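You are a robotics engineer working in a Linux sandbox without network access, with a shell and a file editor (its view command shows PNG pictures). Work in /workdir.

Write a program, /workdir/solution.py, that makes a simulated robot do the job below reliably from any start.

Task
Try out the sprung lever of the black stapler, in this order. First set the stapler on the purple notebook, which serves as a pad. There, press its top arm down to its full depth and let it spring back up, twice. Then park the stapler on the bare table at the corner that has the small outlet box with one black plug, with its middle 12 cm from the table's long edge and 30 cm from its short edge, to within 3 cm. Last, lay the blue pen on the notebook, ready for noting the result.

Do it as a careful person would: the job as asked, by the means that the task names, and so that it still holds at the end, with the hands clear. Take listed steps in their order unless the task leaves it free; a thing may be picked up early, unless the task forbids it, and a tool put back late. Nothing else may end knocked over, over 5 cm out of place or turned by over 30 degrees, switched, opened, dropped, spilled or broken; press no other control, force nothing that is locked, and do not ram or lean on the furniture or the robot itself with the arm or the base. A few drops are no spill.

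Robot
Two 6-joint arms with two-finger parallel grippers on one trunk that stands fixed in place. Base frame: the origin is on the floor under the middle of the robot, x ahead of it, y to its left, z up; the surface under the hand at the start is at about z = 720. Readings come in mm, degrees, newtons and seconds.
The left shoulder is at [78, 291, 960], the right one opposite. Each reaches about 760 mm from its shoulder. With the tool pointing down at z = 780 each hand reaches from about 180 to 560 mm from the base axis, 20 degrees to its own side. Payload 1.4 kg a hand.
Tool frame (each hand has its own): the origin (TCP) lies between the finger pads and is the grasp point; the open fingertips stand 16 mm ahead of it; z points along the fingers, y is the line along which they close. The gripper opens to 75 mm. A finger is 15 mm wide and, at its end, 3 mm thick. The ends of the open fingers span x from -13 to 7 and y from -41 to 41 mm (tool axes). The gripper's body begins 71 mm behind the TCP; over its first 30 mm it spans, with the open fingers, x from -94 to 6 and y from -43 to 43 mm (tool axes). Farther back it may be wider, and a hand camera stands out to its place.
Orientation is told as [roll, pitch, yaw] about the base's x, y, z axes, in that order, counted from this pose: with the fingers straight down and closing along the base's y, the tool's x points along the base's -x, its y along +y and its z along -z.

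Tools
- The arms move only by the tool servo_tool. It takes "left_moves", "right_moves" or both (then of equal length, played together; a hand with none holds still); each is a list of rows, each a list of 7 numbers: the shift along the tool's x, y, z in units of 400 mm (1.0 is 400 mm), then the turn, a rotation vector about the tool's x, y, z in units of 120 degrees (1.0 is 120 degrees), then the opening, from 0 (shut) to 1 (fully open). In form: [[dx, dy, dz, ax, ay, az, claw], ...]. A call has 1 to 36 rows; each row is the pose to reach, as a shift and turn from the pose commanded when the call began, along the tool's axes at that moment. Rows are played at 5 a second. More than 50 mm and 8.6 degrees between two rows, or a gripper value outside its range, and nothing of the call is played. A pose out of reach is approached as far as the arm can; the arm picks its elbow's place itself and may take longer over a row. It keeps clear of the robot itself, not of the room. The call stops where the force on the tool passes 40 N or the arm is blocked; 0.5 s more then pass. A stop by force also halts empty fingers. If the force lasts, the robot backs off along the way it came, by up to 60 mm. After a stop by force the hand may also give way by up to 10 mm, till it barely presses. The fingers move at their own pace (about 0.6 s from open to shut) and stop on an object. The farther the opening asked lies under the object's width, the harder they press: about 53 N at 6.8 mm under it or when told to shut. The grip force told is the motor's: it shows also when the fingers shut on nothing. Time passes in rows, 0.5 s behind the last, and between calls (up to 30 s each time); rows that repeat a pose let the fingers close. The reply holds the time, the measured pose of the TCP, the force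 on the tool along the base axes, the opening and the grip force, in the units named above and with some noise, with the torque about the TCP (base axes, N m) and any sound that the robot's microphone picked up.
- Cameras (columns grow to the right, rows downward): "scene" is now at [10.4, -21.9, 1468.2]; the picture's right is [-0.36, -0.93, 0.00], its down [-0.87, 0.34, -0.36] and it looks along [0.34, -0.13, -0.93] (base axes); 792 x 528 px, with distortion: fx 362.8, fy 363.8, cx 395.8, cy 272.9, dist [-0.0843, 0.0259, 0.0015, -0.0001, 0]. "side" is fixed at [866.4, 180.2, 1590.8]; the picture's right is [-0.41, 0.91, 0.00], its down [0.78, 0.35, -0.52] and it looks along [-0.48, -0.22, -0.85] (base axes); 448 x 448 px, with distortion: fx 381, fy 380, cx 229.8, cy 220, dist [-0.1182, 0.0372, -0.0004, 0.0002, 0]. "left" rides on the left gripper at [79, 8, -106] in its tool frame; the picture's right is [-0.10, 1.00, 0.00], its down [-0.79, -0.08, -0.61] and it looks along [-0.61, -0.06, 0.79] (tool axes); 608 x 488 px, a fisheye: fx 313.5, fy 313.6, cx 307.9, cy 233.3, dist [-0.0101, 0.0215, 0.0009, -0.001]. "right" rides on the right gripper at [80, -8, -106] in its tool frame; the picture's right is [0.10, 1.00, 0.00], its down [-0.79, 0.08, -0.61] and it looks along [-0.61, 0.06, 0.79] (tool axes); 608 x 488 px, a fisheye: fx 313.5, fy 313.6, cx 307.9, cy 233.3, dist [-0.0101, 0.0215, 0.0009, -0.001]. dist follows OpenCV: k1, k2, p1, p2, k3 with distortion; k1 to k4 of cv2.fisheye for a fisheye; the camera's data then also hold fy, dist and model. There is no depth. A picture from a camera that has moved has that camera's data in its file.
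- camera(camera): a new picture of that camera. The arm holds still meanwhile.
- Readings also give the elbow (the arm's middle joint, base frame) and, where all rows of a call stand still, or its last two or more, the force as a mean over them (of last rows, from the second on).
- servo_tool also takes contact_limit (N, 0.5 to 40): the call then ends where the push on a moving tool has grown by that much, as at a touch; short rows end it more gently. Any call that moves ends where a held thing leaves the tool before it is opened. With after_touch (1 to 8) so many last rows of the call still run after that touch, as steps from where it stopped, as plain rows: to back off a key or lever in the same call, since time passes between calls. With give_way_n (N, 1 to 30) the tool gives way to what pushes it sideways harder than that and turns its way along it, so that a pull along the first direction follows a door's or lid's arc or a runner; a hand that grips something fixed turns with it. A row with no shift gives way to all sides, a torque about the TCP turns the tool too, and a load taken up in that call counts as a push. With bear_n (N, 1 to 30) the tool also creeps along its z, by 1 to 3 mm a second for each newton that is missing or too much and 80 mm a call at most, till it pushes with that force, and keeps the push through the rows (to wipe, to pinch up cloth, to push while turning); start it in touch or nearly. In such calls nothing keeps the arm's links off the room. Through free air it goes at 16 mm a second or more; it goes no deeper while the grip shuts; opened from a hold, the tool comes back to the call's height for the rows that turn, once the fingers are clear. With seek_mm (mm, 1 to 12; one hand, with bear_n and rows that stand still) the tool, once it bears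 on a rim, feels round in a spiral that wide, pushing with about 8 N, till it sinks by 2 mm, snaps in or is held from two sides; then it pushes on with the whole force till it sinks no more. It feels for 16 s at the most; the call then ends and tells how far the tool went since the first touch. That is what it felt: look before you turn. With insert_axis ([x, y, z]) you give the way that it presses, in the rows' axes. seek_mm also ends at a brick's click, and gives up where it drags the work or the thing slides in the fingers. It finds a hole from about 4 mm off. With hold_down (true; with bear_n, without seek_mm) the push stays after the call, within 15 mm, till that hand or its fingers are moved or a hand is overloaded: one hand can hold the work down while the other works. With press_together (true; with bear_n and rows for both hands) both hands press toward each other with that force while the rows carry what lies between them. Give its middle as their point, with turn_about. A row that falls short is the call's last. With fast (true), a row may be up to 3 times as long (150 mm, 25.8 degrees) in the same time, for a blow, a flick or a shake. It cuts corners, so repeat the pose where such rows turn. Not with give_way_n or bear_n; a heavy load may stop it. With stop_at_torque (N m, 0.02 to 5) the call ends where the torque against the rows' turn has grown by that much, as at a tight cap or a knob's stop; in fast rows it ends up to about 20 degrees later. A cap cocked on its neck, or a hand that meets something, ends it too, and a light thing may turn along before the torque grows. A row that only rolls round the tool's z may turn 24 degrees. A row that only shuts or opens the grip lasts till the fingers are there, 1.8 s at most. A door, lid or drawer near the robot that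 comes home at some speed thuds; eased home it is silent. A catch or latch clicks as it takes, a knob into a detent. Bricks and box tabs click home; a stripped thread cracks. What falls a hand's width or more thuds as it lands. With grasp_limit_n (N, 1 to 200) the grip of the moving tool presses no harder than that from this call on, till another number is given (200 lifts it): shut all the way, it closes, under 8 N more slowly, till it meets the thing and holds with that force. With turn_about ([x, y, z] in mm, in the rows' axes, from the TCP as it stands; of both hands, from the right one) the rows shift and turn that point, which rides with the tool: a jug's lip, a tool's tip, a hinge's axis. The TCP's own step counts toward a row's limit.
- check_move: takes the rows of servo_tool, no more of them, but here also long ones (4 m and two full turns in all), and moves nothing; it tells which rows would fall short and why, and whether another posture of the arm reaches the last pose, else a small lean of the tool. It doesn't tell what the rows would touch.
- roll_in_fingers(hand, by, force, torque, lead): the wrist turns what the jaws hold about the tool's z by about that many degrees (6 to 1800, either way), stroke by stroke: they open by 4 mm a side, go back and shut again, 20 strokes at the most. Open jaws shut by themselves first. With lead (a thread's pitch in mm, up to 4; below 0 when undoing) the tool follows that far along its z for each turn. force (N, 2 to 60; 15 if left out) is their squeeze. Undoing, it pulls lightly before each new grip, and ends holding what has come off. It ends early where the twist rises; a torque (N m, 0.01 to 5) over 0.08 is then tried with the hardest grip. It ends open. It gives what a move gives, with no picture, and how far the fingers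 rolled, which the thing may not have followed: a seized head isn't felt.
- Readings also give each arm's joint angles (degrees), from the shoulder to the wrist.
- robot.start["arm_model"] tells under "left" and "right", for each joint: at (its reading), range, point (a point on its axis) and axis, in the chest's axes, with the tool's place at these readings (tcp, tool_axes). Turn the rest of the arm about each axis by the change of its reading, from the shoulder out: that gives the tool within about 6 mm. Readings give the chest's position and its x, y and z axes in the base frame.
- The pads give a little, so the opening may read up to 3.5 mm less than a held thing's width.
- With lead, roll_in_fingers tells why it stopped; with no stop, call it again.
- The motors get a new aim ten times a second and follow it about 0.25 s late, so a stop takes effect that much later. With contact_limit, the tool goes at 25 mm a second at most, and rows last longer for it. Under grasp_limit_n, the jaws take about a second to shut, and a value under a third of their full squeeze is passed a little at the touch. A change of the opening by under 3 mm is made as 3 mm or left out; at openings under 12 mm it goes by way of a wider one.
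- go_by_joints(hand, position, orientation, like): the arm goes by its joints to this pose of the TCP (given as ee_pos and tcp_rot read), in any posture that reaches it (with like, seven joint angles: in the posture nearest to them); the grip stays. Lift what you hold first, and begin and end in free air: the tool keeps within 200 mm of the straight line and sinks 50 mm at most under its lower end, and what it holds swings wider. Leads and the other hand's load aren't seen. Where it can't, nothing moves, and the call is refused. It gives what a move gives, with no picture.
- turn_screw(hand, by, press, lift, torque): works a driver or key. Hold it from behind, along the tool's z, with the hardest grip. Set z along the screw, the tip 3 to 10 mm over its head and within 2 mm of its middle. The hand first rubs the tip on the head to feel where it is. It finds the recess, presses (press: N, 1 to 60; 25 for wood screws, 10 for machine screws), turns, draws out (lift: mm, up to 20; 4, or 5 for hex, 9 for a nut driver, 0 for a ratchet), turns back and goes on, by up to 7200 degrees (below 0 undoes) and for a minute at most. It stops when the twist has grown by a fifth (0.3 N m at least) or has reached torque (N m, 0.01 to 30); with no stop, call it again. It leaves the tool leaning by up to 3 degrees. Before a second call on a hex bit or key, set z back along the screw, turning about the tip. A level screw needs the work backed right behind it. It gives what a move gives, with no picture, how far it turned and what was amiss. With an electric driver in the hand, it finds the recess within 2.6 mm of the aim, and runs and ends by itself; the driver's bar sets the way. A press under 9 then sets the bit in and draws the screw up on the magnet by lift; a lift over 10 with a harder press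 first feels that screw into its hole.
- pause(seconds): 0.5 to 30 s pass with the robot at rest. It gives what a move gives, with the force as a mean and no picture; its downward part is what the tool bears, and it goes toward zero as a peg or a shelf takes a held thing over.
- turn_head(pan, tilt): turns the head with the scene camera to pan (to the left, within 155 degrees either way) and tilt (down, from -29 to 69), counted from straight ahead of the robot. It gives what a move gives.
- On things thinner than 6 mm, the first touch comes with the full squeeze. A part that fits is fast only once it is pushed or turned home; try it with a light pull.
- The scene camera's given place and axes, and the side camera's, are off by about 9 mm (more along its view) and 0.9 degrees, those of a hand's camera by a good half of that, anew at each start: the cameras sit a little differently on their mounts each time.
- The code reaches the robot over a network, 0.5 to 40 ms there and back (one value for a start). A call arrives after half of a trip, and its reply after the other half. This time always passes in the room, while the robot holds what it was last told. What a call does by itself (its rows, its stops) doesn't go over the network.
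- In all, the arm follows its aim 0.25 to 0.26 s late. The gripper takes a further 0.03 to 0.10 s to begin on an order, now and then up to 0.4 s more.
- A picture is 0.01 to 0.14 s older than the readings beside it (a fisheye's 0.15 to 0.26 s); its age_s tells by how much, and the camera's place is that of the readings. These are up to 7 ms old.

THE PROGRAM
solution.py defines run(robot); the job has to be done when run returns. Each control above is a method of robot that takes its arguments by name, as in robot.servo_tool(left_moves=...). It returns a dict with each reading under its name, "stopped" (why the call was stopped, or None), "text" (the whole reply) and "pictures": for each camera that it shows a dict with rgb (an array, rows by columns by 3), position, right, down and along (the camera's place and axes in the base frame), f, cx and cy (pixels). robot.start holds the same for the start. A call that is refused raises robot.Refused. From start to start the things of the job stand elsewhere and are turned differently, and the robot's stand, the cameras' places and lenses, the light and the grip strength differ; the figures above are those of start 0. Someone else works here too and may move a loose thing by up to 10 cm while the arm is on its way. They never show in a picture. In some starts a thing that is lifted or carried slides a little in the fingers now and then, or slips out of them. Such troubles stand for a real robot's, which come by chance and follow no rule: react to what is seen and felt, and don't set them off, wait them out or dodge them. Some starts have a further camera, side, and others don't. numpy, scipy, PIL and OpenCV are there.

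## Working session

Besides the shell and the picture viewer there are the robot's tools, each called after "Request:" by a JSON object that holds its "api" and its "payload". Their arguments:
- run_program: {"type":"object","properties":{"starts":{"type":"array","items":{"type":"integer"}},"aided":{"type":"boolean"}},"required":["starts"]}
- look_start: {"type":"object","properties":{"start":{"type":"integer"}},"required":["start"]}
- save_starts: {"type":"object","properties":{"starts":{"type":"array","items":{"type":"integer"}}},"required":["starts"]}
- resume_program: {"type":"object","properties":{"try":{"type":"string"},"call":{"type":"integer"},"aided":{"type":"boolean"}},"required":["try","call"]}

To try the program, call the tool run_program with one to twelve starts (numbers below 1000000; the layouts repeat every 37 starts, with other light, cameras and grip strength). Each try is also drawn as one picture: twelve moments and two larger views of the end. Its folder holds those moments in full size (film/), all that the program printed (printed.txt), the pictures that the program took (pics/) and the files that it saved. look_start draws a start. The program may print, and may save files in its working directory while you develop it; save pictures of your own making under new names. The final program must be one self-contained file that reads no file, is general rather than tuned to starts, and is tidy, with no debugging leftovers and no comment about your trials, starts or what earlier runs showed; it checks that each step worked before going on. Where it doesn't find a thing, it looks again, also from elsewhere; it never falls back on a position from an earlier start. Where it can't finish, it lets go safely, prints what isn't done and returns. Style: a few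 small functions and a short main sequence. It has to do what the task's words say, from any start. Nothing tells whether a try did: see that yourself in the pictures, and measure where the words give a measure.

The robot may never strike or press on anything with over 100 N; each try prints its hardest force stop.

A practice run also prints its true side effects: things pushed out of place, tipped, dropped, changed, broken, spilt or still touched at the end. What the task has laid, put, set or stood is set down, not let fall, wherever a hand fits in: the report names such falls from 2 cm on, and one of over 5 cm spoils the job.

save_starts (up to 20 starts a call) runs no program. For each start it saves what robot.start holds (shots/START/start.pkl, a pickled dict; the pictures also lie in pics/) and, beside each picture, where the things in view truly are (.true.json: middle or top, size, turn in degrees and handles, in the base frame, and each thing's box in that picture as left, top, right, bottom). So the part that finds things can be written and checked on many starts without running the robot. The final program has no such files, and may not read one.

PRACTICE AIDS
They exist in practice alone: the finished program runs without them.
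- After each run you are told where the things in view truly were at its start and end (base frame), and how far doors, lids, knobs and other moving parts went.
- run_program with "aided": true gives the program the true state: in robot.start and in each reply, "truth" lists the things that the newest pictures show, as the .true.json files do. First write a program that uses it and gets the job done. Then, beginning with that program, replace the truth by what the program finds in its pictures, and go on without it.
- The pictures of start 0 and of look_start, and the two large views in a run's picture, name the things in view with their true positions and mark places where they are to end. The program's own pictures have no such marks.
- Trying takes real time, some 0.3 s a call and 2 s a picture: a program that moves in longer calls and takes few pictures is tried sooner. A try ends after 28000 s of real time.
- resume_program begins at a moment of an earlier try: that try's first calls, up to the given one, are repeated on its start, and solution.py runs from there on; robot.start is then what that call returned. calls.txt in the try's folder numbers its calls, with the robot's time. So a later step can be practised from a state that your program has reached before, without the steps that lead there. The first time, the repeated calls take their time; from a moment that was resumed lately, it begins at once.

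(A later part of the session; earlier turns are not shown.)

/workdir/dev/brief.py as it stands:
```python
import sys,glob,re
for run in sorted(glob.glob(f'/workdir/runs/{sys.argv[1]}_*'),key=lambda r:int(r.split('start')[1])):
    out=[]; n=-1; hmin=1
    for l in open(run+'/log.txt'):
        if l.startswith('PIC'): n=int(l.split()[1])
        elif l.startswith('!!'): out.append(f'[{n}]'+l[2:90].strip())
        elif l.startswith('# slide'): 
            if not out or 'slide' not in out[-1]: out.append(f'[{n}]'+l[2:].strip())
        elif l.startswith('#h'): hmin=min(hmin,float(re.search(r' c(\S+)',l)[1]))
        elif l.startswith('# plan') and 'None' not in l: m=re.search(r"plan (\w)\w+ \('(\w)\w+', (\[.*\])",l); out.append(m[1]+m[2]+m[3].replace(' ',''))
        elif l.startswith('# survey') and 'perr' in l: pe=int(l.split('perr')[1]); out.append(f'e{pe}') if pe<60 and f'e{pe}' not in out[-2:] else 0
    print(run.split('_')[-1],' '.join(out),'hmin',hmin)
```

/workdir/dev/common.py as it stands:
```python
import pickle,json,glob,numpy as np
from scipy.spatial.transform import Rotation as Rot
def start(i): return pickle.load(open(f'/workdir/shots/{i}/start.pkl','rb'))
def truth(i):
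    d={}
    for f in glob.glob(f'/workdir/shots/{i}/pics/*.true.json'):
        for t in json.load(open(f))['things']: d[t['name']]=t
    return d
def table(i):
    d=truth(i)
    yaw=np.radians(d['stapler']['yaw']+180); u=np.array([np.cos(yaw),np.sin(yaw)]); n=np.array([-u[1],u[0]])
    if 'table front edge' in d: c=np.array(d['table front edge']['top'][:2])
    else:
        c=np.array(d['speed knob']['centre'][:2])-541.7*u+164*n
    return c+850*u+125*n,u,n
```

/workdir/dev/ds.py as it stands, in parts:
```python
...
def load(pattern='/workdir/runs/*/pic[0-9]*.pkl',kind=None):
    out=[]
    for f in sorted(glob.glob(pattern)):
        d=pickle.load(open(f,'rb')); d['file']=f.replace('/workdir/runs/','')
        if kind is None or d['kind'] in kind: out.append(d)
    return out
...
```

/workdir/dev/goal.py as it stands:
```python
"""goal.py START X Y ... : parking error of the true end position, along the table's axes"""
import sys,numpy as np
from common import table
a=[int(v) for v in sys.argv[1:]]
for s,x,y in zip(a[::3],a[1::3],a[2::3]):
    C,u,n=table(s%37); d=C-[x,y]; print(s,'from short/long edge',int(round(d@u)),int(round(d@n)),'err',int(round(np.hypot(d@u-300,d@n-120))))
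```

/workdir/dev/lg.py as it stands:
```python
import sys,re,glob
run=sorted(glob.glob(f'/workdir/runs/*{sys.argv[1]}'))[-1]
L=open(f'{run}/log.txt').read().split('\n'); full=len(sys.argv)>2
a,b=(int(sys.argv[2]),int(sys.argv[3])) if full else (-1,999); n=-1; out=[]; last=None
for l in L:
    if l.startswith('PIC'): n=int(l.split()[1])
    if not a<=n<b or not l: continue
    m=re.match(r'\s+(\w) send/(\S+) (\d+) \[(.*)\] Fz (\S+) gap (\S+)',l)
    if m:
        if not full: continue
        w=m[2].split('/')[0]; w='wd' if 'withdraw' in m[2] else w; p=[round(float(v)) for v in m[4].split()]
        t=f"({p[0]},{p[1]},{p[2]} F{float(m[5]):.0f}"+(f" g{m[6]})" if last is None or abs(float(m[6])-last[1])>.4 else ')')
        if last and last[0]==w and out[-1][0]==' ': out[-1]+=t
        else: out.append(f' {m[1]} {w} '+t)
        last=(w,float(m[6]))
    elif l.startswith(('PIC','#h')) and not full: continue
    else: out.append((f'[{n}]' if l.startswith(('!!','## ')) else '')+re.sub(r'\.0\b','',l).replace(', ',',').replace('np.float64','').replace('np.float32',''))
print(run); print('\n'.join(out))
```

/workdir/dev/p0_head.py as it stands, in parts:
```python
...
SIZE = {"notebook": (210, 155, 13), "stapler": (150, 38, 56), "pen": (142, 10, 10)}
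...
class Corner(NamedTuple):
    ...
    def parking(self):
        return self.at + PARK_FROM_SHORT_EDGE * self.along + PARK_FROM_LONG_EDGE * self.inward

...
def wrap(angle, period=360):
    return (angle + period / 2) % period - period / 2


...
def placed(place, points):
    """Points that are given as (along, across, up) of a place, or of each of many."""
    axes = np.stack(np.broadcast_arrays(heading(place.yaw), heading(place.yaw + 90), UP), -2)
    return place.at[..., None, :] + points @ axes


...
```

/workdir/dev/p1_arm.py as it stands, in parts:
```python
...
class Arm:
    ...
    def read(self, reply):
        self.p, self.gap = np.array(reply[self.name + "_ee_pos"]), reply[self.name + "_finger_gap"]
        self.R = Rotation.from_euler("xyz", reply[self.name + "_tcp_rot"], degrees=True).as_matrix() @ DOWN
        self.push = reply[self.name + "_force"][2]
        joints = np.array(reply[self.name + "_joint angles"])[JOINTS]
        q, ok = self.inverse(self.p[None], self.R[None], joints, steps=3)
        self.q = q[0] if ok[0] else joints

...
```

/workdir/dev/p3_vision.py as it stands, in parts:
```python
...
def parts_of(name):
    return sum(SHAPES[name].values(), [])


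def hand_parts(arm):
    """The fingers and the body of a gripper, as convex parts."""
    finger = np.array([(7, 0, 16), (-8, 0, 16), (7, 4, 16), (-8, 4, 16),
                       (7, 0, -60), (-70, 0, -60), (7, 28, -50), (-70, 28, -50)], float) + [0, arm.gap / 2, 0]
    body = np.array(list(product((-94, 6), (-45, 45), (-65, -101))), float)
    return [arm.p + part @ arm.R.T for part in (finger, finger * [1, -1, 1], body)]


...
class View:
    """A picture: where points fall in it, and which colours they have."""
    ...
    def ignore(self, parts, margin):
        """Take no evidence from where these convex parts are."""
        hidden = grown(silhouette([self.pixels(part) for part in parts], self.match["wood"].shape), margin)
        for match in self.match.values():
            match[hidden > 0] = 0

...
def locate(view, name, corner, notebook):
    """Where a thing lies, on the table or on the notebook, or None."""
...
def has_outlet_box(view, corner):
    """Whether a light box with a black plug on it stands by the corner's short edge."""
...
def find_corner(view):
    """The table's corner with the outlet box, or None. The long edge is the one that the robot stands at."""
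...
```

Request:
{"api": "run_program", "payload": {"starts": [11,1,2,3,4,5,6,7]}}

```text
start 11: the program ran to its end; ended at 416 s after 295 calls; force stops 0; side effects: none; picture: runs/017_start11/film.png
truly, at the start (base frame, mm): stapler middle [508.0, -55.0, 736.0], turned -135.0 degrees; notebook middle [317.0, -250.0, 726.0], turned 83.0 degrees; stapler arm middle [507.0, -56.0, 761.0], turned to -0.0 degrees (shut 0.0, open 9.0); table front edge top [166.0, -392.0, 720.0], turned -135.0 degrees; pen middle [745.0, 151.0, 725.0], turned 177.0 degrees; test probe middle [491.0, -293.0, 726.0], turned -135.0 degrees; printed wheel middle [580.0, -229.0, 760.0], turned to 0.0 degrees (shut 0.0, open 360.0); motor test rig middle [631.0, -178.0, 751.0], turned -135.0 degrees; USB cable middle [590.0, -347.0, 735.0]; speed knob middle [665.0, -125.0, 752.0], turned to 0.0 degrees (shut 0.0, open 270.0); long link middle [373.0, -472.0, 728.0], turned -127.0 degrees; red meter lead middle [442.0, -463.0, 726.0]; USB plug middle [672.0, -244.0, 752.0], turned -141.0 degrees; black meter lead middle [693.0, -212.0, 732.0]; meter dial middle [633.0, -414.0, 755.0], turned to 0.0 degrees (shut 0.0, open 270.0); insulated screwdriver middle [220.0, -549.0, 726.0], turned 135.0 degrees
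truly, at the end (base frame, mm): stapler middle [555.0, 6.0, 736.0], turned -148.0 degrees; notebook middle [318.0, -249.0, 726.0], turned 83.0 degrees; stapler arm middle [554.0, 5.0, 761.0], turned to -0.0 degrees (shut 0.0, open 9.0); table front edge top [166.0, -392.0, 720.0], turned -135.0 degrees; pen middle [324.0, -239.0, 738.0], turned 108.0 degrees; insulated screwdriver middle [220.0, -549.0, 726.0], turned 135.0 degrees; short link middle [246.0, -587.0, 728.0], turned -155.0 degrees; long link middle [373.0, -472.0, 728.0], turned -127.0 degrees; red meter lead middle [442.0, -463.0, 726.0]; space bar middle [500.0, -598.0, 739.0], slid to -0.0 (shut 0.0, open 2.0); enter key middle [409.0, -713.0, 739.0], slid to -0.0 (shut 0.0, open 2.0); circuit board middle [127.0, -679.0, 726.0], turned -130.0 degrees; laptop middle [493.0, -636.0, 729.0], turned -142.0 degrees; cross screwdriver middle [177.0, -785.0, 735.0], turned -131.0 degrees; test probe middle [491.0, -293.0, 726.0], turned -135.0 degrees; laptop lid middle [585.0, -756.0, 847.0], turned to 112.1 degrees (shut 0.0, open 130.0)
truly, parts that move: stapler arm turns from 0 (shut) to 9 (open) degrees: -0 at the start, -0 to 9 on the way, -0 at the end; printed wheel turns from 0 (shut) to 360 (open) degrees: 0 at the start, 0 to 0 on the way, 0 at the end; speed knob turns from 0 (shut) to 270 (open) degrees: 0 at the start, 0 to 0 on the way, 0 at the end; meter dial turns from 0 (shut) to 270 (open) degrees: 0 at the start, 0 to 0 on the way, 0 at the end; space bar slides from 0 (shut) to 2 (open) mm: -0 at the start, -0 to -0 on the way, -0 at the end; enter key slides from 0 (shut) to 2 (open) mm: -0 at the start, -0 to -0 on the way, -0 at the end; laptop lid turns from 0 (shut) to 130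 (open) degrees: 112.1 at the start, 112.1 to 112.1 on the way, 112.1 at the end; direction switch turns from -25 (shut) to 25 (open) degrees: -0 at the start, -0 to -0 on the way, -0 at the end
Trouble with the step 'lay the pen on the notebook': the left hand did not get where it was sent
Done.

start 1: the program ran to its end; ended at 351 s after 254 calls; force stops 0; side effects: none; picture: runs/017_start1/film.png
truly, at the start (base frame, mm): stapler middle [473.0, 22.0, 736.0], turned -135.0 degrees; notebook middle [288.0, -191.0, 726.0], turned 135.0 degrees; stapler arm middle [472.0, 21.0, 761.0], turned to -0.0 degrees (shut 0.0, open 9.0); table front edge top [166.0, -392.0, 720.0], turned -135.0 degrees; pen middle [686.0, 204.0, 725.0], turned 24.0 degrees; test probe middle [491.0, -293.0, 726.0], turned -135.0 degrees; printed wheel middle [580.0, -229.0, 760.0], turned to 0.0 degrees (shut 0.0, open 360.0); motor test rig middle [631.0, -178.0, 751.0], turned -135.0 degrees; speed knob middle [665.0, -125.0, 752.0], turned to 0.0 degrees (shut 0.0, open 270.0); USB cable middle [590.0, -347.0, 735.0]; USB plug middle [672.0, -244.0, 752.0], turned -141.0 degrees; long link middle [373.0, -472.0, 728.0], turned -127.0 degrees; red meter lead middle [442.0, -463.0, 726.0]; black meter lead middle [693.0, -212.0, 732.0]
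truly, at the end (base frame, mm): stapler middle [546.0, 6.0, 736.0], turned -72.0 degrees; notebook middle [289.0, -191.0, 726.0], turned 135.0 degrees; stapler arm middle [546.0, 5.0, 761.0], turned to -0.0 degrees (shut 0.0, open 9.0); table front edge top [166.0, -392.0, 720.0], turned -135.0 degrees; pen middle [290.0, -183.0, 739.0], turned -108.0 degrees; insulated screwdriver middle [220.0, -549.0, 726.0], turned 135.0 degrees; short link middle [246.0, -587.0, 728.0], turned -155.0 degrees; long link middle [373.0, -472.0, 728.0], turned -127.0 degrees; red meter lead middle [442.0, -463.0, 726.0]; enter key middle [409.0, -713.0, 739.0], slid to -0.0 (shut 0.0, open 2.0); space bar middle [500.0, -598.0, 739.0], slid to -0.0 (shut 0.0, open 2.0); circuit board middle [127.0, -679.0, 726.0], turned -130.0 degrees; laptop middle [493.0, -636.0, 729.0], turned -142.0 degrees; cross screwdriver middle [177.0, -785.0, 735.0], turned -131.0 degrees; laptop lid middle [585.0, -756.0, 847.0], turned to 112.1 degrees (shut 0.0, open 130.0); solder dispenser middle [254.0, -841.0, 729.0], turned 145.0 degrees
truly, parts that move: stapler arm turns from 0 (shut) to 9 (open) degrees: -0 at the start, -0 to 9 on the way, -0 at the end; printed wheel turns from 0 (shut) to 360 (open) degrees: 0 at the start, 0 to 0 on the way, 0 at the end; speed knob turns from 0 (shut) to 270 (open) degrees: 0 at the start, 0 to 0 on the way, 0 at the end; enter key slides from 0 (shut) to 2 (open) mm: -0 at the start, -0 to -0 on the way, -0 at the end; space bar slides from 0 (shut) to 2 (open) mm: -0 at the start, -0 to -0 on the way, -0 at the end; laptop lid turns from 0 (shut) to 130 (open) degrees: 112.1 at the start, 112.1 to 112.1 on the way, 112.1 at the end; meter dial turns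 from 0 (shut) to 270 (open) degrees: 0 at the start, 0 to 0 on the way, 0 at the end; test button slides from 0 (shut) to 2 (open) mm: -0 at the start, -0 to -0 on the way, -0 at the end
Done.

start 2: the program ran to its end; ended at 345 s after 241 calls; force stops 0; side effects: none; picture: runs/017_start2/film.png
truly, at the start (base frame, mm): stapler middle [515.0, -132.0, 736.0], turned -135.0 degrees; notebook middle [286.0, -287.0, 726.0], turned -67.0 degrees; stapler arm middle [514.0, -133.0, 761.0], turned to -0.0 degrees (shut 0.0, open 9.0); table front edge top [131.0, -428.0, 720.0], turned -135.0 degrees; pen middle [586.0, 56.0, 725.0], turned 132.0 degrees; test probe middle [456.0, -328.0, 726.0], turned -135.0 degrees; printed wheel middle [545.0, -264.0, 760.0], turned to 0.0 degrees (shut 0.0, open 360.0); USB cable middle [554.0, -383.0, 735.0]; motor test rig middle [595.0, -214.0, 751.0], turned -135.0 degrees; long link middle [337.0, -507.0, 728.0], turned -127.0 degrees; red meter lead middle [406.0, -498.0, 726.0]; USB plug middle [637.0, -279.0, 752.0], turned -141.0 degrees; speed knob middle [630.0, -160.0, 752.0], turned to 0.0 degrees (shut 0.0, open 270.0); direction switch middle [646.0, -187.0, 756.0], turned to -0.0 degrees (shut -25.0, open 25.0); black meter lead middle [657.0, -247.0, 732.0]; meter dial middle [597.0, -450.0, 755.0], turned to 0.0 degrees (shut 0.0, open 270.0)
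truly, at the end (base frame, mm): stapler middle [513.0, -39.0, 736.0], turned -130.0 degrees; notebook middle [286.0, -288.0, 726.0], turned -67.0 degrees; stapler arm middle [512.0, -40.0, 761.0], turned to -0.0 degrees (shut 0.0, open 9.0); table front edge top [131.0, -428.0, 720.0], turned -135.0 degrees; pen middle [310.0, -277.0, 737.0], turned 119.0 degrees; long link middle [337.0, -507.0, 728.0], turned -127.0 degrees; insulated screwdriver middle [185.0, -584.0, 726.0], turned 135.0 degrees; red meter lead middle [406.0, -498.0, 726.0]; short link middle [210.0, -622.0, 728.0], turned -155.0 degrees; space bar middle [464.0, -633.0, 739.0], slid to -0.0 (shut 0.0, open 2.0); laptop middle [458.0, -672.0, 729.0], turned -142.0 degrees; enter key middle [373.0, -748.0, 739.0], slid to -0.0 (shut 0.0, open 2.0); test probe middle [456.0, -328.0, 726.0], turned -135.0 degrees; circuit board middle [92.0, -714.0, 726.0], turned -130.0 degrees; USB cable middle [554.0, -383.0, 735.0]; meter dial middle [597.0, -450.0, 755.0], turned to 0.0 degrees (shut 0.0, open 270.0)
truly, parts that move: stapler arm turns from 0 (shut) to 9 (open) degrees: -0 at the start, -0 to 9 on the way, -0 at the end; printed wheel turns from 0 (shut) to 360 (open) degrees: 0 at the start, 0 to 0 on the way, 0 at the end; speed knob turns from 0 (shut) to 270 (open) degrees: 0 at the start, 0 to 0 on the way, 0 at the end; direction switch turns from -25 (shut) to 25 (open) degrees: -0 at the start, -0 to -0 on the way, -0 at the end; meter dial turns from 0 (shut) to 270 (open) degrees: 0 at the start, 0 to 0 on the way, 0 at the end; space bar slides from 0 (shut) to 2 (open) mm: -0 at the start, -0 to -0 on the way, -0 at the end; enter key slides from 0 (shut) to 2 (open) mm: -0 at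 the start, -0 to -0 on the way, -0 at the end; test button slides from 0 (shut) to 2 (open) mm: -0 at the start, -0 to -0 on the way, -0 at the end
Trouble with the step 'lay the pen on the notebook': the pen has moved
Done.

start 3: the program ran to its end; ended at 394 s after 277 calls; force stops 0; side effects: none; picture: runs/017_start3/film.png
truly, at the start (base frame, mm): stapler middle [549.0, 76.0, 736.0], turned -135.0 degrees; notebook middle [345.0, -90.0, 726.0], turned 30.0 degrees; stapler arm middle [548.0, 75.0, 761.0], turned to -0.0 degrees (shut 0.0, open 9.0); table front edge top [166.0, -322.0, 720.0], turned -135.0 degrees; pen middle [613.0, 231.0, 725.0], turned -130.0 degrees; test probe middle [491.0, -222.0, 726.0], turned -135.0 degrees; printed wheel middle [580.0, -158.0, 760.0], turned to 0.0 degrees (shut 0.0, open 360.0); motor test rig middle [631.0, -107.0, 751.0], turned -135.0 degrees; speed knob middle [665.0, -54.0, 752.0], turned to 0.0 degrees (shut 0.0, open 270.0); USB cable middle [590.0, -276.0, 735.0]; long link middle [373.0, -401.0, 728.0], turned -127.0 degrees; USB plug middle [672.0, -173.0, 752.0], turned -141.0 degrees; red meter lead middle [442.0, -392.0, 726.0]; black meter lead middle [693.0, -141.0, 732.0]
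truly, at the end (base frame, mm): stapler middle [550.0, 74.0, 736.0], turned -22.0 degrees; notebook middle [346.0, -90.0, 726.0], turned 30.0 degrees; stapler arm middle [551.0, 74.0, 761.0], turned to -0.0 degrees (shut 0.0, open 9.0); pen middle [338.0, -77.0, 739.0], turned 169.0 degrees; short link middle [246.0, -516.0, 728.0], turned -155.0 degrees; insulated screwdriver middle [220.0, -478.0, 726.0], turned 135.0 degrees; enter key middle [409.0, -642.0, 739.0], slid to -0.0 (shut 0.0, open 2.0); circuit board middle [127.0, -608.0, 726.0], turned -130.0 degrees; long link middle [373.0, -401.0, 728.0], turned -127.0 degrees; cross screwdriver middle [177.0, -714.0, 735.0], turned -131.0 degrees; space bar middle [500.0, -527.0, 739.0], slid to -0.0 (shut 0.0, open 2.0); laptop middle [493.0, -565.0, 729.0], turned -142.0 degrees; red meter lead middle [442.0, -392.0, 726.0]; solder dispenser middle [255.0, -770.0, 729.0], turned 145.0 degrees; laptop lid middle [585.0, -685.0, 847.0], turned to 112.1 degrees (shut 0.0, open 130.0); heat dial middle [287.0, -881.0, 782.0], turned to 0.0 degrees (shut 0.0, open 270.0)
truly, parts that move: stapler arm turns from 0 (shut) to 9 (open) degrees: -0 at the start, -0 to 9 on the way, -0 at the end; printed wheel turns from 0 (shut) to 360 (open) degrees: 0 at the start, 0 to 0 on the way, 0 at the end; speed knob turns from 0 (shut) to 270 (open) degrees: 0 at the start, 0 to 0 on the way, 0 at the end; enter key slides from 0 (shut) to 2 (open) mm: -0 at the start, -0 to -0 on the way, -0 at the end; space bar slides from 0 (shut) to 2 (open) mm: -0 at the start, -0 to -0 on the way, -0 at the end; laptop lid turns from 0 (shut) to 130 (open) degrees: 112.1 at the start, 112.1 to 112.1 on the way, 112.1 at the end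; heat dial turns from 0 (shut) to 270 (open) degrees: 0 at the start, 0 to 0 on the way, 0 at the end; direction switch turns from -25 (shut) to 25 (open) degrees: -0 at the start, -0 to -0 on the way, -0 at the end
Done.

start 4: the program ran to its end; ended at 344 s after 246 calls; force stops 0; side effects: none; picture: runs/017_start4/film.png
truly, at the start (base frame, mm): stapler middle [576.0, -131.0, 736.0], turned -135.0 degrees; notebook middle [286.0, -187.0, 726.0], turned -44.0 degrees; stapler arm middle [575.0, -132.0, 761.0], turned to -0.0 degrees (shut 0.0, open 9.0); table front edge top [166.0, -392.0, 720.0], turned -135.0 degrees; pen middle [677.0, 204.0, 725.0], turned -43.0 degrees; test probe middle [491.0, -293.0, 726.0], turned -135.0 degrees; printed wheel middle [580.0, -229.0, 760.0], turned to 0.0 degrees (shut 0.0, open 360.0); USB cable middle [590.0, -347.0, 735.0]; long link middle [373.0, -472.0, 728.0], turned -127.0 degrees; red meter lead middle [442.0, -463.0, 726.0]; motor test rig middle [631.0, -178.0, 751.0], turned -135.0 degrees; USB plug middle [672.0, -244.0, 752.0], turned -141.0 degrees; speed knob middle [665.0, -125.0, 752.0], turned to 0.0 degrees (shut 0.0, open 270.0); meter dial middle [633.0, -414.0, 755.0], turned to 0.0 degrees (shut 0.0, open 270.0); black meter lead middle [693.0, -212.0, 732.0]; wire connector middle [743.0, -361.0, 881.0], turned -147.0 degrees
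truly, at the end (base frame, mm): stapler middle [542.0, 4.0, 736.0], turned -58.0 degrees; notebook middle [288.0, -188.0, 726.0], turned -45.0 degrees; stapler arm middle [543.0, 3.0, 761.0], turned to -0.0 degrees (shut 0.0, open 9.0); table front edge top [166.0, -392.0, 720.0], turned -135.0 degrees; pen middle [299.0, -184.0, 738.0], turned -107.0 degrees; insulated screwdriver middle [220.0, -549.0, 726.0], turned 135.0 degrees; short link middle [246.0, -587.0, 728.0], turned -155.0 degrees; long link middle [373.0, -472.0, 728.0], turned -127.0 degrees; red meter lead middle [442.0, -463.0, 726.0]; enter key middle [409.0, -713.0, 739.0], slid to -0.0 (shut 0.0, open 2.0); space bar middle [500.0, -598.0, 739.0], slid to -0.0 (shut 0.0, open 2.0); circuit board middle [127.0, -679.0, 726.0], turned -130.0 degrees; laptop middle [493.0, -636.0, 729.0], turned -142.0 degrees; cross screwdriver middle [177.0, -785.0, 735.0], turned -131.0 degrees; laptop lid middle [585.0, -756.0, 847.0], turned to 112.1 degrees (shut 0.0, open 130.0); test probe middle [491.0, -293.0, 726.0], turned -135.0 degrees
truly, parts that move: stapler arm turns from 0 (shut) to 9 (open) degrees: -0 at the start, -0 to 9 on the way, -0 at the end; printed wheel turns from 0 (shut) to 360 (open) degrees: 0 at the start, 0 to 0 on the way, 0 at the end; speed knob turns from 0 (shut) to 270 (open) degrees: 0 at the start, 0 to 0 on the way, 0 at the end; meter dial turns from 0 (shut) to 270 (open) degrees: 0 at the start, 0 to 0 on the way, 0 at the end; enter key slides from 0 (shut) to 2 (open) mm: -0 at the start, -0 to -0 on the way, -0 at the end; space bar slides from 0 (shut) to 2 (open) mm: -0 at the start, -0 to -0 on the way, -0 at the end; laptop lid turns from 0 (shut) to 130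 (open) degrees: 112.1 at the start, 112.1 to 112.1 on the way, 112.1 at the end; test button slides from 0 (shut) to 2 (open) mm: -0 at the start, -0 to -0 on the way, -0 at the end
Trouble with the step 'set the stapler on the notebook': the stapler has moved
Done.

start 5: the program ran to its end; ended at 280 s after 140 calls; force stops 0; side effects: none; picture: runs/017_start5/film.png
truly, at the start (base frame, mm): stapler middle [499.0, -53.0, 736.0], turned -135.0 degrees; notebook middle [260.0, -278.0, 726.0], turned -47.0 degrees; stapler arm middle [498.0, -54.0, 761.0], turned to -0.0 degrees (shut 0.0, open 9.0); table front edge top [95.0, -392.0, 720.0], turned -135.0 degrees; pen middle [569.0, 196.0, 725.0], turned -80.0 degrees; test probe middle [420.0, -293.0, 726.0], turned -135.0 degrees; printed wheel middle [509.0, -229.0, 760.0], turned to 0.0 degrees (shut 0.0, open 360.0); motor test rig middle [560.0, -178.0, 751.0], turned -135.0 degrees; USB cable middle [519.0, -347.0, 735.0]; USB plug middle [601.0, -244.0, 752.0], turned -141.0 degrees; speed knob middle [595.0, -125.0, 752.0], turned to 0.0 degrees (shut 0.0, open 270.0); long link middle [302.0, -472.0, 728.0], turned -127.0 degrees; red meter lead middle [371.0, -463.0, 726.0]; black meter lead middle [622.0, -212.0, 732.0]; meter dial middle [562.0, -414.0, 755.0], turned to 0.0 degrees (shut 0.0, open 270.0); wire connector middle [672.0, -361.0, 881.0], turned -147.0 degrees
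truly, at the end (base frame, mm): stapler middle [253.0, -271.0, 749.0], turned -105.0 degrees; notebook middle [260.0, -278.0, 726.0], turned -47.0 degrees; stapler arm middle [252.0, -273.0, 774.0], turned to -0.0 degrees (shut 0.0, open 9.0); table front edge top [95.0, -392.0, 720.0], turned -135.0 degrees; pen middle [569.0, 196.0, 725.0], turned -80.0 degrees; long link middle [302.0, -472.0, 728.0], turned -127.0 degrees; red meter lead middle [371.0, -463.0, 726.0]; insulated screwdriver middle [149.0, -549.0, 726.0], turned 135.0 degrees; short link middle [175.0, -587.0, 728.0], turned -155.0 degrees; space bar middle [429.0, -598.0, 739.0], slid to -0.0 (shut 0.0, open 2.0); laptop middle [423.0, -636.0, 729.0], turned -142.0 degrees; enter key middle [338.0, -713.0, 739.0], slid to -0.0 (shut 0.0, open 2.0); laptop lid middle [514.0, -756.0, 847.0], turned to 112.1 degrees (shut 0.0, open 130.0); test probe middle [420.0, -293.0, 726.0], turned -135.0 degrees; meter dial middle [562.0, -414.0, 755.0], turned to 0.0 degrees (shut 0.0, open 270.0); circuit board middle [57.0, -679.0, 726.0], turned -130.0 degrees
truly, parts that move: stapler arm turns from 0 (shut) to 9 (open) degrees: -0 at the start, -0 to 0.2 on the way, -0 at the end; printed wheel turns from 0 (shut) to 360 (open) degrees: 0 at the start, 0 to 0 on the way, 0 at the end; speed knob turns from 0 (shut) to 270 (open) degrees: 0 at the start, 0 to 0 on the way, 0 at the end; meter dial turns from 0 (shut) to 270 (open) degrees: 0 at the start, 0 to 0 on the way, 0 at the end; space bar slides from 0 (shut) to 2 (open) mm: -0 at the start, -0 to -0 on the way, -0 at the end; enter key slides from 0 (shut) to 2 (open) mm: -0 at the start, -0 to -0 on the way, -0 at the end; laptop lid turns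 from 0 (shut) to 130 (open) degrees: 112.1 at the start, 112.1 to 112.1 on the way, 112.1 at the end; test button slides from 0 (shut) to 2 (open) mm: -0 at the start, -0 to -0 on the way, -0 at the end
Trouble with the step 'set the stapler on the notebook': the hand does not see the stapler where it was
Trouble with the step 'set the stapler on the notebook': the hand does not see the stapler where it was
Trouble with the step 'set the stapler on the notebook': the hand does not see the stapler where it was
Trouble with the step 'set the stapler on the notebook': the hand does not see the stapler where it was
Trouble with the step 'set the stapler on the notebook': the hand does not see the stapler where it was
Trouble with the step 'set the stapler on the notebook': the hand does not see the stapler where it was
Trouble with the step 'set the stapler on the notebook': the hand does not see the stapler where it was
Not done: set the stapler on the notebook; press the stapler twice; park the stapler; lay the pen on the notebook

start 6: the program ran to its end; ended at 343 s after 248 calls; force stops 0; side effects: none; picture: runs/017_start6/film.png
truly, at the start (base frame, mm): stapler middle [354.0, 296.0, 736.0], turned -90.0 degrees; notebook middle [311.0, -14.0, 726.0], turned 117.0 degrees; stapler arm middle [354.0, 295.0, 761.0], turned to -0.0 degrees (shut 0.0, open 9.0); table front edge top [345.0, -210.0, 720.0], turned -90.0 degrees; pen middle [314.0, 521.0, 725.0], turned 17.0 degrees; test probe middle [504.0, 90.0, 726.0], turned -90.0 degrees; speed knob middle [509.0, 332.0, 752.0], turned to 0.0 degrees (shut 0.0, open 270.0); long link middle [547.0, -120.0, 728.0], turned -82.0 degrees; power supply cord middle [499.0, 503.0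, 735.0]; printed wheel middle [522.0, 198.0, 760.0], turned to 0.0 degrees (shut 0.0, open 360.0); power supply plug middle [525.0, 548.0, 757.0], turned -90.0 degrees; motor test rig middle [522.0, 270.0, 751.0], turned -90.0 degrees; red meter lead middle [590.0, -65.0, 726.0]; motor return lead middle [548.0, 434.0, 726.0]; insulated screwdriver middle [494.0, -283.0, 726.0], turned 180.0 degrees; motor lead middle [577.0, 421.0, 726.0]
truly, at the end (base frame, mm): stapler middle [340.0, 354.0, 736.0], turned -72.0 degrees; notebook middle [311.0, -13.0, 726.0], turned 117.0 degrees; stapler arm middle [341.0, 353.0, 761.0], turned to -0.0 degrees (shut 0.0, open 9.0); table front edge top [345.0, -210.0, 720.0], turned -90.0 degrees; pen middle [301.0, -24.0, 737.0], turned 25.0 degrees; power supply plug middle [525.0, 548.0, 757.0], turned -90.0 degrees; power supply cord middle [499.0, 503.0, 735.0]; left outlet box switch middle [526.0, 612.0, 750.0], turned to 10.0 degrees (shut -10.0, open 10.0); circuit board middle [520.0, -440.0, 726.0], turned -85.0 degrees; speed knob middle [509.0, 332.0, 752.0], turned to 0.0 degrees (shut 0.0, open 270.0); motor return lead middle [548.0, 434.0, 726.0]; direction switch middle [539.0, 325.0, 756.0], turned to -0.0 degrees (shut -25.0, open 25.0); motor lead middle [577.0, 421.0, 726.0]; cross screwdriver middle [630.0, -480.0, 735.0], turned -86.0 degrees; motor test rig middle [522.0, 270.0, 751.0], turned -90.0 degrees; insulated screwdriver middle [494.0, -283.0, 726.0], turned 180.0 degrees
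truly, parts that move: stapler arm turns from 0 (shut) to 9 (open) degrees: -0 at the start, -0 to 9 on the way, -0 at the end; speed knob turns from 0 (shut) to 270 (open) degrees: 0 at the start, 0 to 0 on the way, 0 at the end; printed wheel turns from 0 (shut) to 360 (open) degrees: 0 at the start, 0 to 0 on the way, 0 at the end; left outlet box switch turns from -10 (shut) to 10 (open) degrees: 10 at the start, 10 to 10 on the way, 10 at the end; test button slides from 0 (shut) to 2 (open) mm: -0 at the start, -0 to -0 on the way, -0 at the end; direction switch turns from -25 (shut) to 25 (open) degrees: -0 at the start, -0 to -0 on the way, -0 at the end; meter dial turns from 0 (shut) to 270 (open) degrees: 0 at the start, 0 to 0 on the way, 0 at the end
Done.

start 7: the program ran to its end; ended at 766 s after 552 calls; force stops 0; side effects: none; picture: runs/017_start7/film.png
truly, at the start (base frame, mm): stapler middle [558.0, -59.0, 736.0], turned -135.0 degrees; notebook middle [304.0, -314.0, 726.0], turned -49.0 degrees; stapler arm middle [557.0, -60.0, 761.0], turned to -0.0 degrees (shut 0.0, open 9.0); table front edge top [131.0, -428.0, 720.0], turned -135.0 degrees; pen middle [623.0, 97.0, 725.0], turned 115.0 degrees; test probe middle [456.0, -328.0, 726.0], turned -135.0 degrees; printed wheel middle [545.0, -264.0, 760.0], turned to 0.0 degrees (shut 0.0, open 360.0); motor test rig middle [595.0, -214.0, 751.0], turned -135.0 degrees; USB cable middle [554.0, -383.0, 735.0]; long link middle [337.0, -507.0, 728.0], turned -127.0 degrees; speed knob middle [630.0, -160.0, 752.0], turned to 0.0 degrees (shut 0.0, open 270.0); red meter lead middle [406.0, -498.0, 726.0]; USB plug middle [637.0, -279.0, 752.0], turned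 -141.0 degrees; direction switch middle [646.0, -187.0, 756.0], turned to -0.0 degrees (shut -25.0, open 25.0); black meter lead middle [657.0, -247.0, 732.0]; meter dial middle [597.0, -450.0, 755.0], turned to 0.0 degrees (shut 0.0, open 270.0)
truly, at the end (base frame, mm): stapler middle [304.0, -306.0, 749.0], turned -118.0 degrees; notebook middle [304.0, -314.0, 726.0], turned -49.0 degrees; stapler arm middle [304.0, -307.0, 774.0], turned to -0.0 degrees (shut 0.0, open 9.0); table front edge top [131.0, -428.0, 720.0], turned -135.0 degrees; pen middle [623.0, 97.0, 725.0], turned 115.0 degrees; long link middle [337.0, -507.0, 728.0], turned -127.0 degrees; insulated screwdriver middle [185.0, -584.0, 726.0], turned 135.0 degrees; red meter lead middle [406.0, -498.0, 726.0]; short link middle [210.0, -622.0, 728.0], turned -155.0 degrees; space bar middle [464.0, -633.0, 739.0], slid to -0.0 (shut 0.0, open 2.0); laptop middle [458.0, -672.0, 729.0], turned -142.0 degrees; enter key middle [373.0, -748.0, 739.0], slid to -0.0 (shut 0.0, open 2.0); test probe middle [456.0, -328.0, 726.0], turned -135.0 degrees; circuit board middle [92.0, -714.0, 726.0], turned -130.0 degrees; USB cable middle [554.0, -383.0, 735.0]; meter dial middle [597.0, -450.0, 755.0], turned to 0.0 degrees (shut 0.0, open 270.0)
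truly, parts that move: stapler arm turns from 0 (shut) to 9 (open) degrees: -0 at the start, -0 to 0.2 on the way, -0 at the end; printed wheel turns from 0 (shut) to 360 (open) degrees: 0 at the start, 0 to 0 on the way, 0 at the end; speed knob turns from 0 (shut) to 270 (open) degrees: 0 at the start, 0 to 0 on the way, 0 at the end; direction switch turns from -25 (shut) to 25 (open) degrees: -0 at the start, -0 to -0 on the way, -0 at the end; meter dial turns from 0 (shut) to 270 (open) degrees: 0 at the start, 0 to 0 on the way, 0 at the end; space bar slides from 0 (shut) to 2 (open) mm: -0 at the start, -0 to -0 on the way, -0 at the end; enter key slides from 0 (shut) to 2 (open) mm: -0 at the start, -0 to -0 on the way, -0 at the end; test button slides from 0 (shut) to 2 (open) mm: -0 at the start, -0 to -0 on the way, -0 at the end
Trouble with the step 'set the stapler on the notebook': the stapler was not found
Trouble with the step 'set the stapler on the notebook': the stapler was not found
Trouble with the step 'set the stapler on the notebook': the notebook was not found
Trouble with the step 'set the stapler on the notebook': the notebook has been moved
Trouble with the step 'set the stapler on the notebook': the notebook has been moved
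Trouble with the step 'set the stapler on the notebook': the notebook has been moved
Trouble with the step 'set the stapler on the notebook': the notebook has been moved
Not done: set the stapler on the notebook; press the stapler twice; park the stapler; lay the pen on the notebook
```

```bash
cd /workdir/dev; python3 brief.py 017 | cut -c1-600; python3 goal.py 11 555 6 1 546 6 2 513 -39 3 550 74 4 542 4 6 340 354; python3 lg.py 017_start5 | head -12 | cut -c1-220;  python3 lg.py 017_start7 | grep -v "fit stapler"| head -24 | cut -c1-220; python3 - <<'EOF'
import pickle,cv2,numpy as np,glob
def last(run):
    for f in sorted(glob.glob(f'/workdir/runs/{run}/v*.pkl'))[::-1]:
        d=pickle.load(open(f,'rb'))
        if d['camera']=='scene' and d['kind']=='head_view' and d['who'][1]=='all_views' and abs(d['cam']['along'][1])<.1 and d['cam']['along'][2]>-.9: return d['cam']['rgb']
cv2.imwrite('/tmp/a.png',np.hstack([last('017_start5')[:,150:700],last('017_start7')[:,150:700]])[...,::-1])
EOF
```

```text
start1 sr[0,25,0,-5] sl[180,36,0,8] [30]slide [  3.4   0.6 -30.5] e5 pl[-12,41,0,-18] hmin 0.55
start2 sr[0,18,0,8] sr[10,25,0,8] e2 pl[168,36,0,36] [43]next_look the pen has moved e3 pl[192,41,0,18] hmin 0.5
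start3 e1 sr[0,36,0,-5] sl[180,25,0,8] e16 sl[180,25,0,8] e2 pl[156,36,0,0] hmin 0.58
start4 sr[0,25,0,-5] [2]next_look the stapler has moved sr[0,31,0,8] sl[180,31,0,8] e9 pl[12,36,0,-18] hmin 0.57
start5 sr[0,25,0,8] sr[180,25,0,-5] [23]first_look the hand does not see the stapler where it was sr[180,25,0,-5] [27]first_look the hand does not see the stapler where it was sr[180,25,0,-5] [31]first_look the hand does not see the stapler where it was sr[180,25,0,-5] [35]first_look the hand does not see the stapler where it was sr[180,25,0,-5] [39]first_look the hand does not see the stapler where it was sr[180,25,0,-5] [43]first_look the hand does not see the stapler where it was sr[180,25,0,-5] [47]first_look the hand does not see the stapler where it was hmin 0.44
start6 e53 sl[0,10,0,8] sl[180,18,0,-5] e9 pl[0,18,0,0] hmin 0.53
start7 [9]due_step the stapler was not found [19]due_step the stapler was not found [29]due_step the notebook was not found e56 sr[0,31,0,-5] [53]check_notebook the notebook has been moved sr[0,31,0,-5] [90]check_notebook the notebook has been moved sr[0,31,0,-5] [127]check_notebook the notebook has been moved sr[0,31,0,-5] [164]check_notebook the notebook has been moved sr[0,31,0,-5] hmin 0.61
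start11 sr[0,25,0,-5] sr[20,31,8,8] e13 sr[180,36,0,8] e4 pl[180,45,-7,52] [50]pick_up the left hand did not get where it was sent e4 pl[168,49,0,52] hmin 0.5
11 from short/long edge 294 119 err 7
1 from short/long edge 300 112 err 8
2 from short/long edge 305 120 err 5
3 from short/long edge 298 117 err 4
4 from short/long edge 304 111 err 10
6 from short/long edge 286 120 err 14
/workdir/runs/017_start5
# survey notebook(258,-272,720 y41)[0.77] stapler(507,-47,720 y43)[0.78,0.31] pen(585,212,720 y-82)[0.55,0.21] park [493.   16.8] bias [0. 0.] [0. 0.] [198. 348.] o1 perr 65
[0]## STEP set the stapler on the notebook presses 0
# plan stapler ('right',[0,25,0,8],'(258,-272,733 y72)',43)
# fit stapler (507,-47,720 y43)->(505,-56,720 y41) s10178 c0.92 [-1.5  0.2 -3.2]
# fit stapler (507,-47,720 y-137)->(500,-62,720 y-139) s9720 c0.91 [-4.9  2.9 -1.8]
# fit stapler (505,-56,720 y41)->(500,-51,720 y41) s14178 c0.69 [-1.6  0.6 -1.9]
# fit stapler (500,-51,720 y41)->(500,-50,720 y41) s13883 c0.70 [-1.   1.  -2.2]
# fit stapler (500,-50,720 y41)->(499,-53,720 y41) s23973 c0.63 [-1.2  0.  -0.5]
# fit notebook (258,-272,720 y41)->(258,-271,720 y41) s4560 c0.51 []
# fit notebook (258,-270,720 y40)->(258,-272,720 y41) s4554 c0.51 []
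# survey stapler(382,133,720 y-163)[0.54,0.28] pen(572,206,720 y-83)[0.57,0.27] notebook(268,-272,720 y41)[0.65] park [478.7  10.3] bias [-2.8 -9.1] [-2.8 -9.1] [201. 339.] o1 perr 156
/workdir/runs/017_start7
# fit notebook (576,-753,720 y110)->(574,-755,720 y110) s-1 c0.03 [1.5 0.1 0.3]
# fit pen (591,-315,720 y70)->(583,-297,720 y62) s23 c0.31 [-8.1 -2.1 -0.7]
# fit pen (591,-315,720 y-110)->(606,-317,720 y-110) s-6 c0.00 [7.4 2.7 1.5]
# fit pen (600,-495,720 y150)->(606,-483,720 y150) s-4 c0.32 [-8.7 -1.3 -1.5]
# fit pen (600,-495,720 y-30)->(580,-515,720 y-33) s-5 c0.04 [ 7.7 -0.7  1.3]
# fit pen (411,-387,720 y130)->(410,-387,720 y130) s-0 c0.08 [ 0.3 -0.1  0.1]
# fit pen (411,-387,720 y-50)->(410,-387,720 y-50) s-0 c0.09 [ 0.2 -0.1  0. ]
# fit notebook (429,-291,720 y170)->(377,-288,720 y172) s6213 c0.28 [-0.9 -9.2 -2.8]
# fit pen (660,-471,720 y140)->(677,-451,720 y139) s-4 c0.17 [-1.7  3.5  0.6]
# fit pen (660,-471,720 y-40)->(677,-452,720 y-41) s-4 c0.17 [-1.6  3.5  0.7]
# fit pen (633,-378,720 y130)->(637,-380,720 y130) s-0 c0.06 [0.5 1.  0.3]
# fit pen (633,-378,720 y-50)->(639,-383,720 y-50) s-1 c0.06 [0.8 1.4 0.4]
# fit pen (666,-573,720 y140)->(682,-530,720 y144) s-9 c0.22 [-8.  -0.5 -1. ]
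# fit pen (666,-573,720 y-40)->(665,-534,720 y-34) s21 c0.31 [-7.9 -2.  -1.6]
# fit notebook (756,-348,720 y40)->(779,-384,720 y39) s-536 c0.13 [-4.8 -2.  -0.5]
# fit pen (642,-324,720 y30)->(663,-323,720 y30) s5 c0.23 [-1.7  1.1 -1. ]
# fit pen (642,-324,720 y-150)->(704,-303,720 y-137) s28 c0.17 [-3.3 -2.2 -3.2]
# fit pen (528,-357,720 y130)->(527,-358,720 y130) s-0 c0.05 [ 0.2 -0.2  0. ]
# fit pen (528,-357,720 y-50)->(527,-358,720 y-50) s-0 c0.06 [ 0.1 -0.1  0. ]
# fit pen (486,-300,720 y130)->(485,-301,720 y130) s-0 c0.06 [ 0.1 -0.1 -0. ]
# fit pen (486,-300,720 y-50)->(485,-301,720 y-50) s-0 c0.07 [ 0.1 -0.1  0. ]
# fit notebook (771,-510,720 y10)->(771,-514,720 y9) s-4 c0.07 [0.9 0.7 0.2]
# fit pen (429,-354,720 y120)->(429,-354,720 y120) s-0 c0.16 [ 0. -0. -0.]Traceback (most recent call last):
  File "<stdin>", line 6, in <module>
TypeError: 'NoneType' object is not subscriptable
```

View /tmp/a.png

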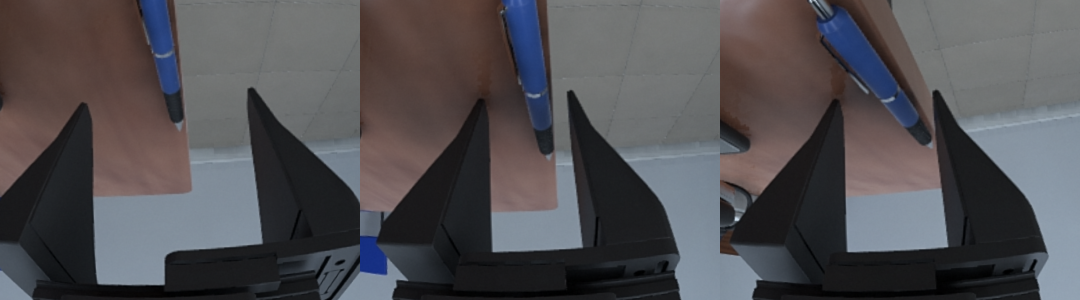

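```bash
cd /workdir/dev; grep -n "PIC" ../runs/017_start5/log.txt | sed -n 20,25p | cut -c1-80; python3 - <<'EOF'
import pickle,cv2,numpy as np,glob
g=lambda r,k: pickle.load(open(f'/workdir/runs/{r}/v{k:03d}.pkl','rb'))['cam']['rgb']
cv2.imwrite('/tmp/a.png',np.hstack([g('017_start5',20)[:,150:750],g('017_start7',0)[:,150:750]])[...,::-1])
EOF
```

```text
75:PIC 19 right check g
88:PIC 20 scene all_views survey
89:PIC 21 scene all_views survey
90:PIC 22 scene all_views survey
96:PIC 23 right first_look g
102:PIC 24 scene all_views survey
```

View /tmp/a.png

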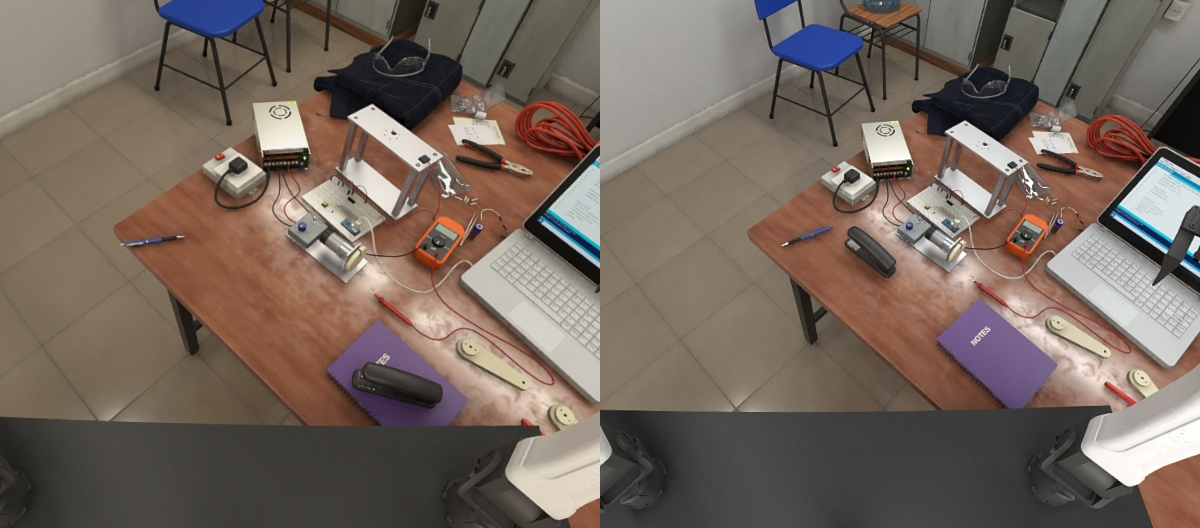

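```bash
cd /workdir/dev; cat > vlib.py <<'EOF'
import sys,glob,pickle,time
exec(open('/workdir/dev/p0_head.py').read()+open('/workdir/dev/p1_arm.py').read()+open('/workdir/dev/p2_plan.py').read()+open('/workdir/dev/p3_vision.py').read())
np.set_printoptions(precision=2,suppress=True,linewidth=160)
from types import SimpleNamespace as NS
def G(r,k): return pickle.load(open(f'/workdir/runs/{r}/v{k:03d}.pkl','rb'))
def V(d):
    v=View(d['cam'])
    if 'p' in d: v.tcp=d['p']; v.ignore(hand_parts(NS(p=d['p'],R=d['R'],gap=d['gap'])),10)
    return v
def fmt(p): return 'None' if p is None else f"({p.at[0]:.0f},{p.at[1]:.0f},{p.at[2]:.0f} y{wrap(p.yaw):.0f})"
def maps(v):
    m={k:(x>0) for k,x in v.match.items()}; im=np.full(v.picture['rgb'].shape,128,np.uint8)
    for k,c in (('white',(255,255,255)),('wood',(200,120,60)),('black',(0,0,0)),('purple',(170,60,220)),('blue',(0,120,255))): im[m[k]]=c
    return im
def survey1(v):
    c=find_corner(v); pl={}
    if not c: return None,pl
    for n in SIZE:
        p=locate(v,n,c,pl.get('notebook'))
        if p: pl[n]=p
        if p and n=='stapler': v.ignore([placed(p,x) for x in parts_of(n)],1)
    return c,pl
EOF
python3 - <<'EOF'
from vlib import *
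ims=[]
for r,k in (('017_start5',20),('017_start5',21),('017_start7',0)):
    v=V(G(r,k)); ims.append(maps(v)[:,150:650]); c,pl=survey1(v); print(r,k,c and c.parking(),find_corner.last,has_outlet_box.last,{n:fmt(p) for n,p in pl.items()},locate.last)
cv2.imwrite('/tmp/a.png',np.hstack(ims)[...,::-1])
EOF
```

```text
Traceback (most recent call last):
  File "<stdin>", line 4, in <module>
AttributeError: 'function' object has no attribute 'last'
```

View /tmp/a.png

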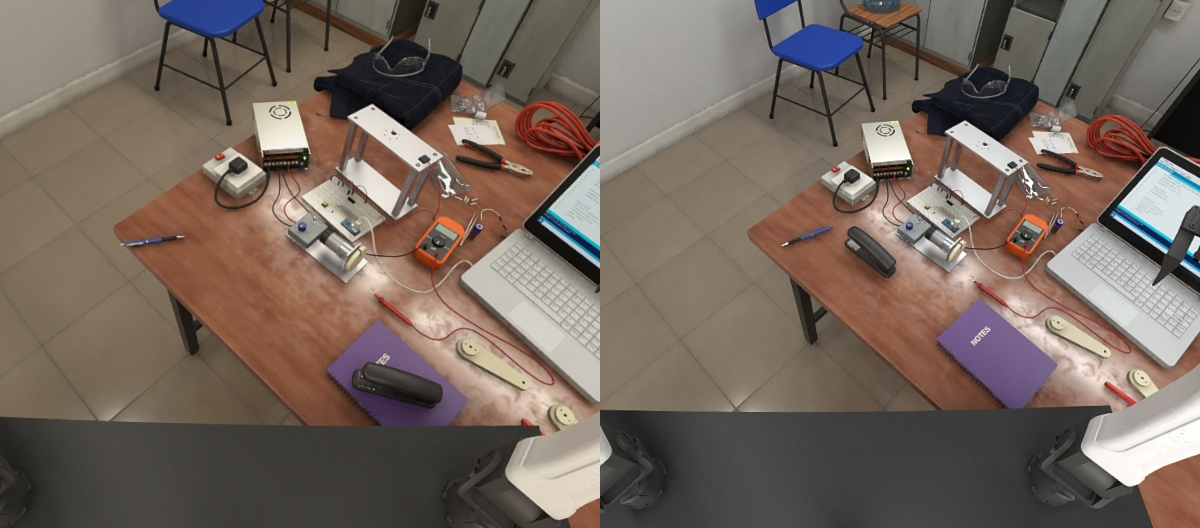

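```bash
cd /workdir/dev; echo "has_outlet_box.last=0" >> vlib.py; python3 - <<'EOF'
from vlib import *
ims=[]
for r,k in (('017_start5',20),('017_start5',21),('017_start7',0)):
    v=V(G(r,k)); ims.append(maps(v)[:,150:650]); c,pl=survey1(v); print(r,k,c and c.parking(),find_corner.last,has_outlet_box.last,{n:fmt(p) for n,p in pl.items()},locate.last)
cv2.imwrite('/tmp/b.png',np.hstack(ims)[...,::-1])
EOF
```

```text
017_start5 20 None [156.  57.] 0 {} {}
017_start5 21 [478.71  10.3  720.  ] [201. 339.] 0.9907675 {'stapler': '(382,133,720 y-163)', 'pen': '(572,206,720 y-83)'} {'notebook': [np.float64(0.25)], 'stapler': [np.float64(0.54), np.float64(0.28), np.float64(0.26)], 'pen': [np.float64(0.57), np.float64(0.27), np.float64(0.15)]}
017_start7 0 None [129.  27.] 0.9907675 {} {'notebook': [np.float64(0.25)], 'stapler': [np.float64(0.54), np.float64(0.28), np.float64(0.26)], 'pen': [np.float64(0.57), np.float64(0.27), np.float64(0.15)]}
```

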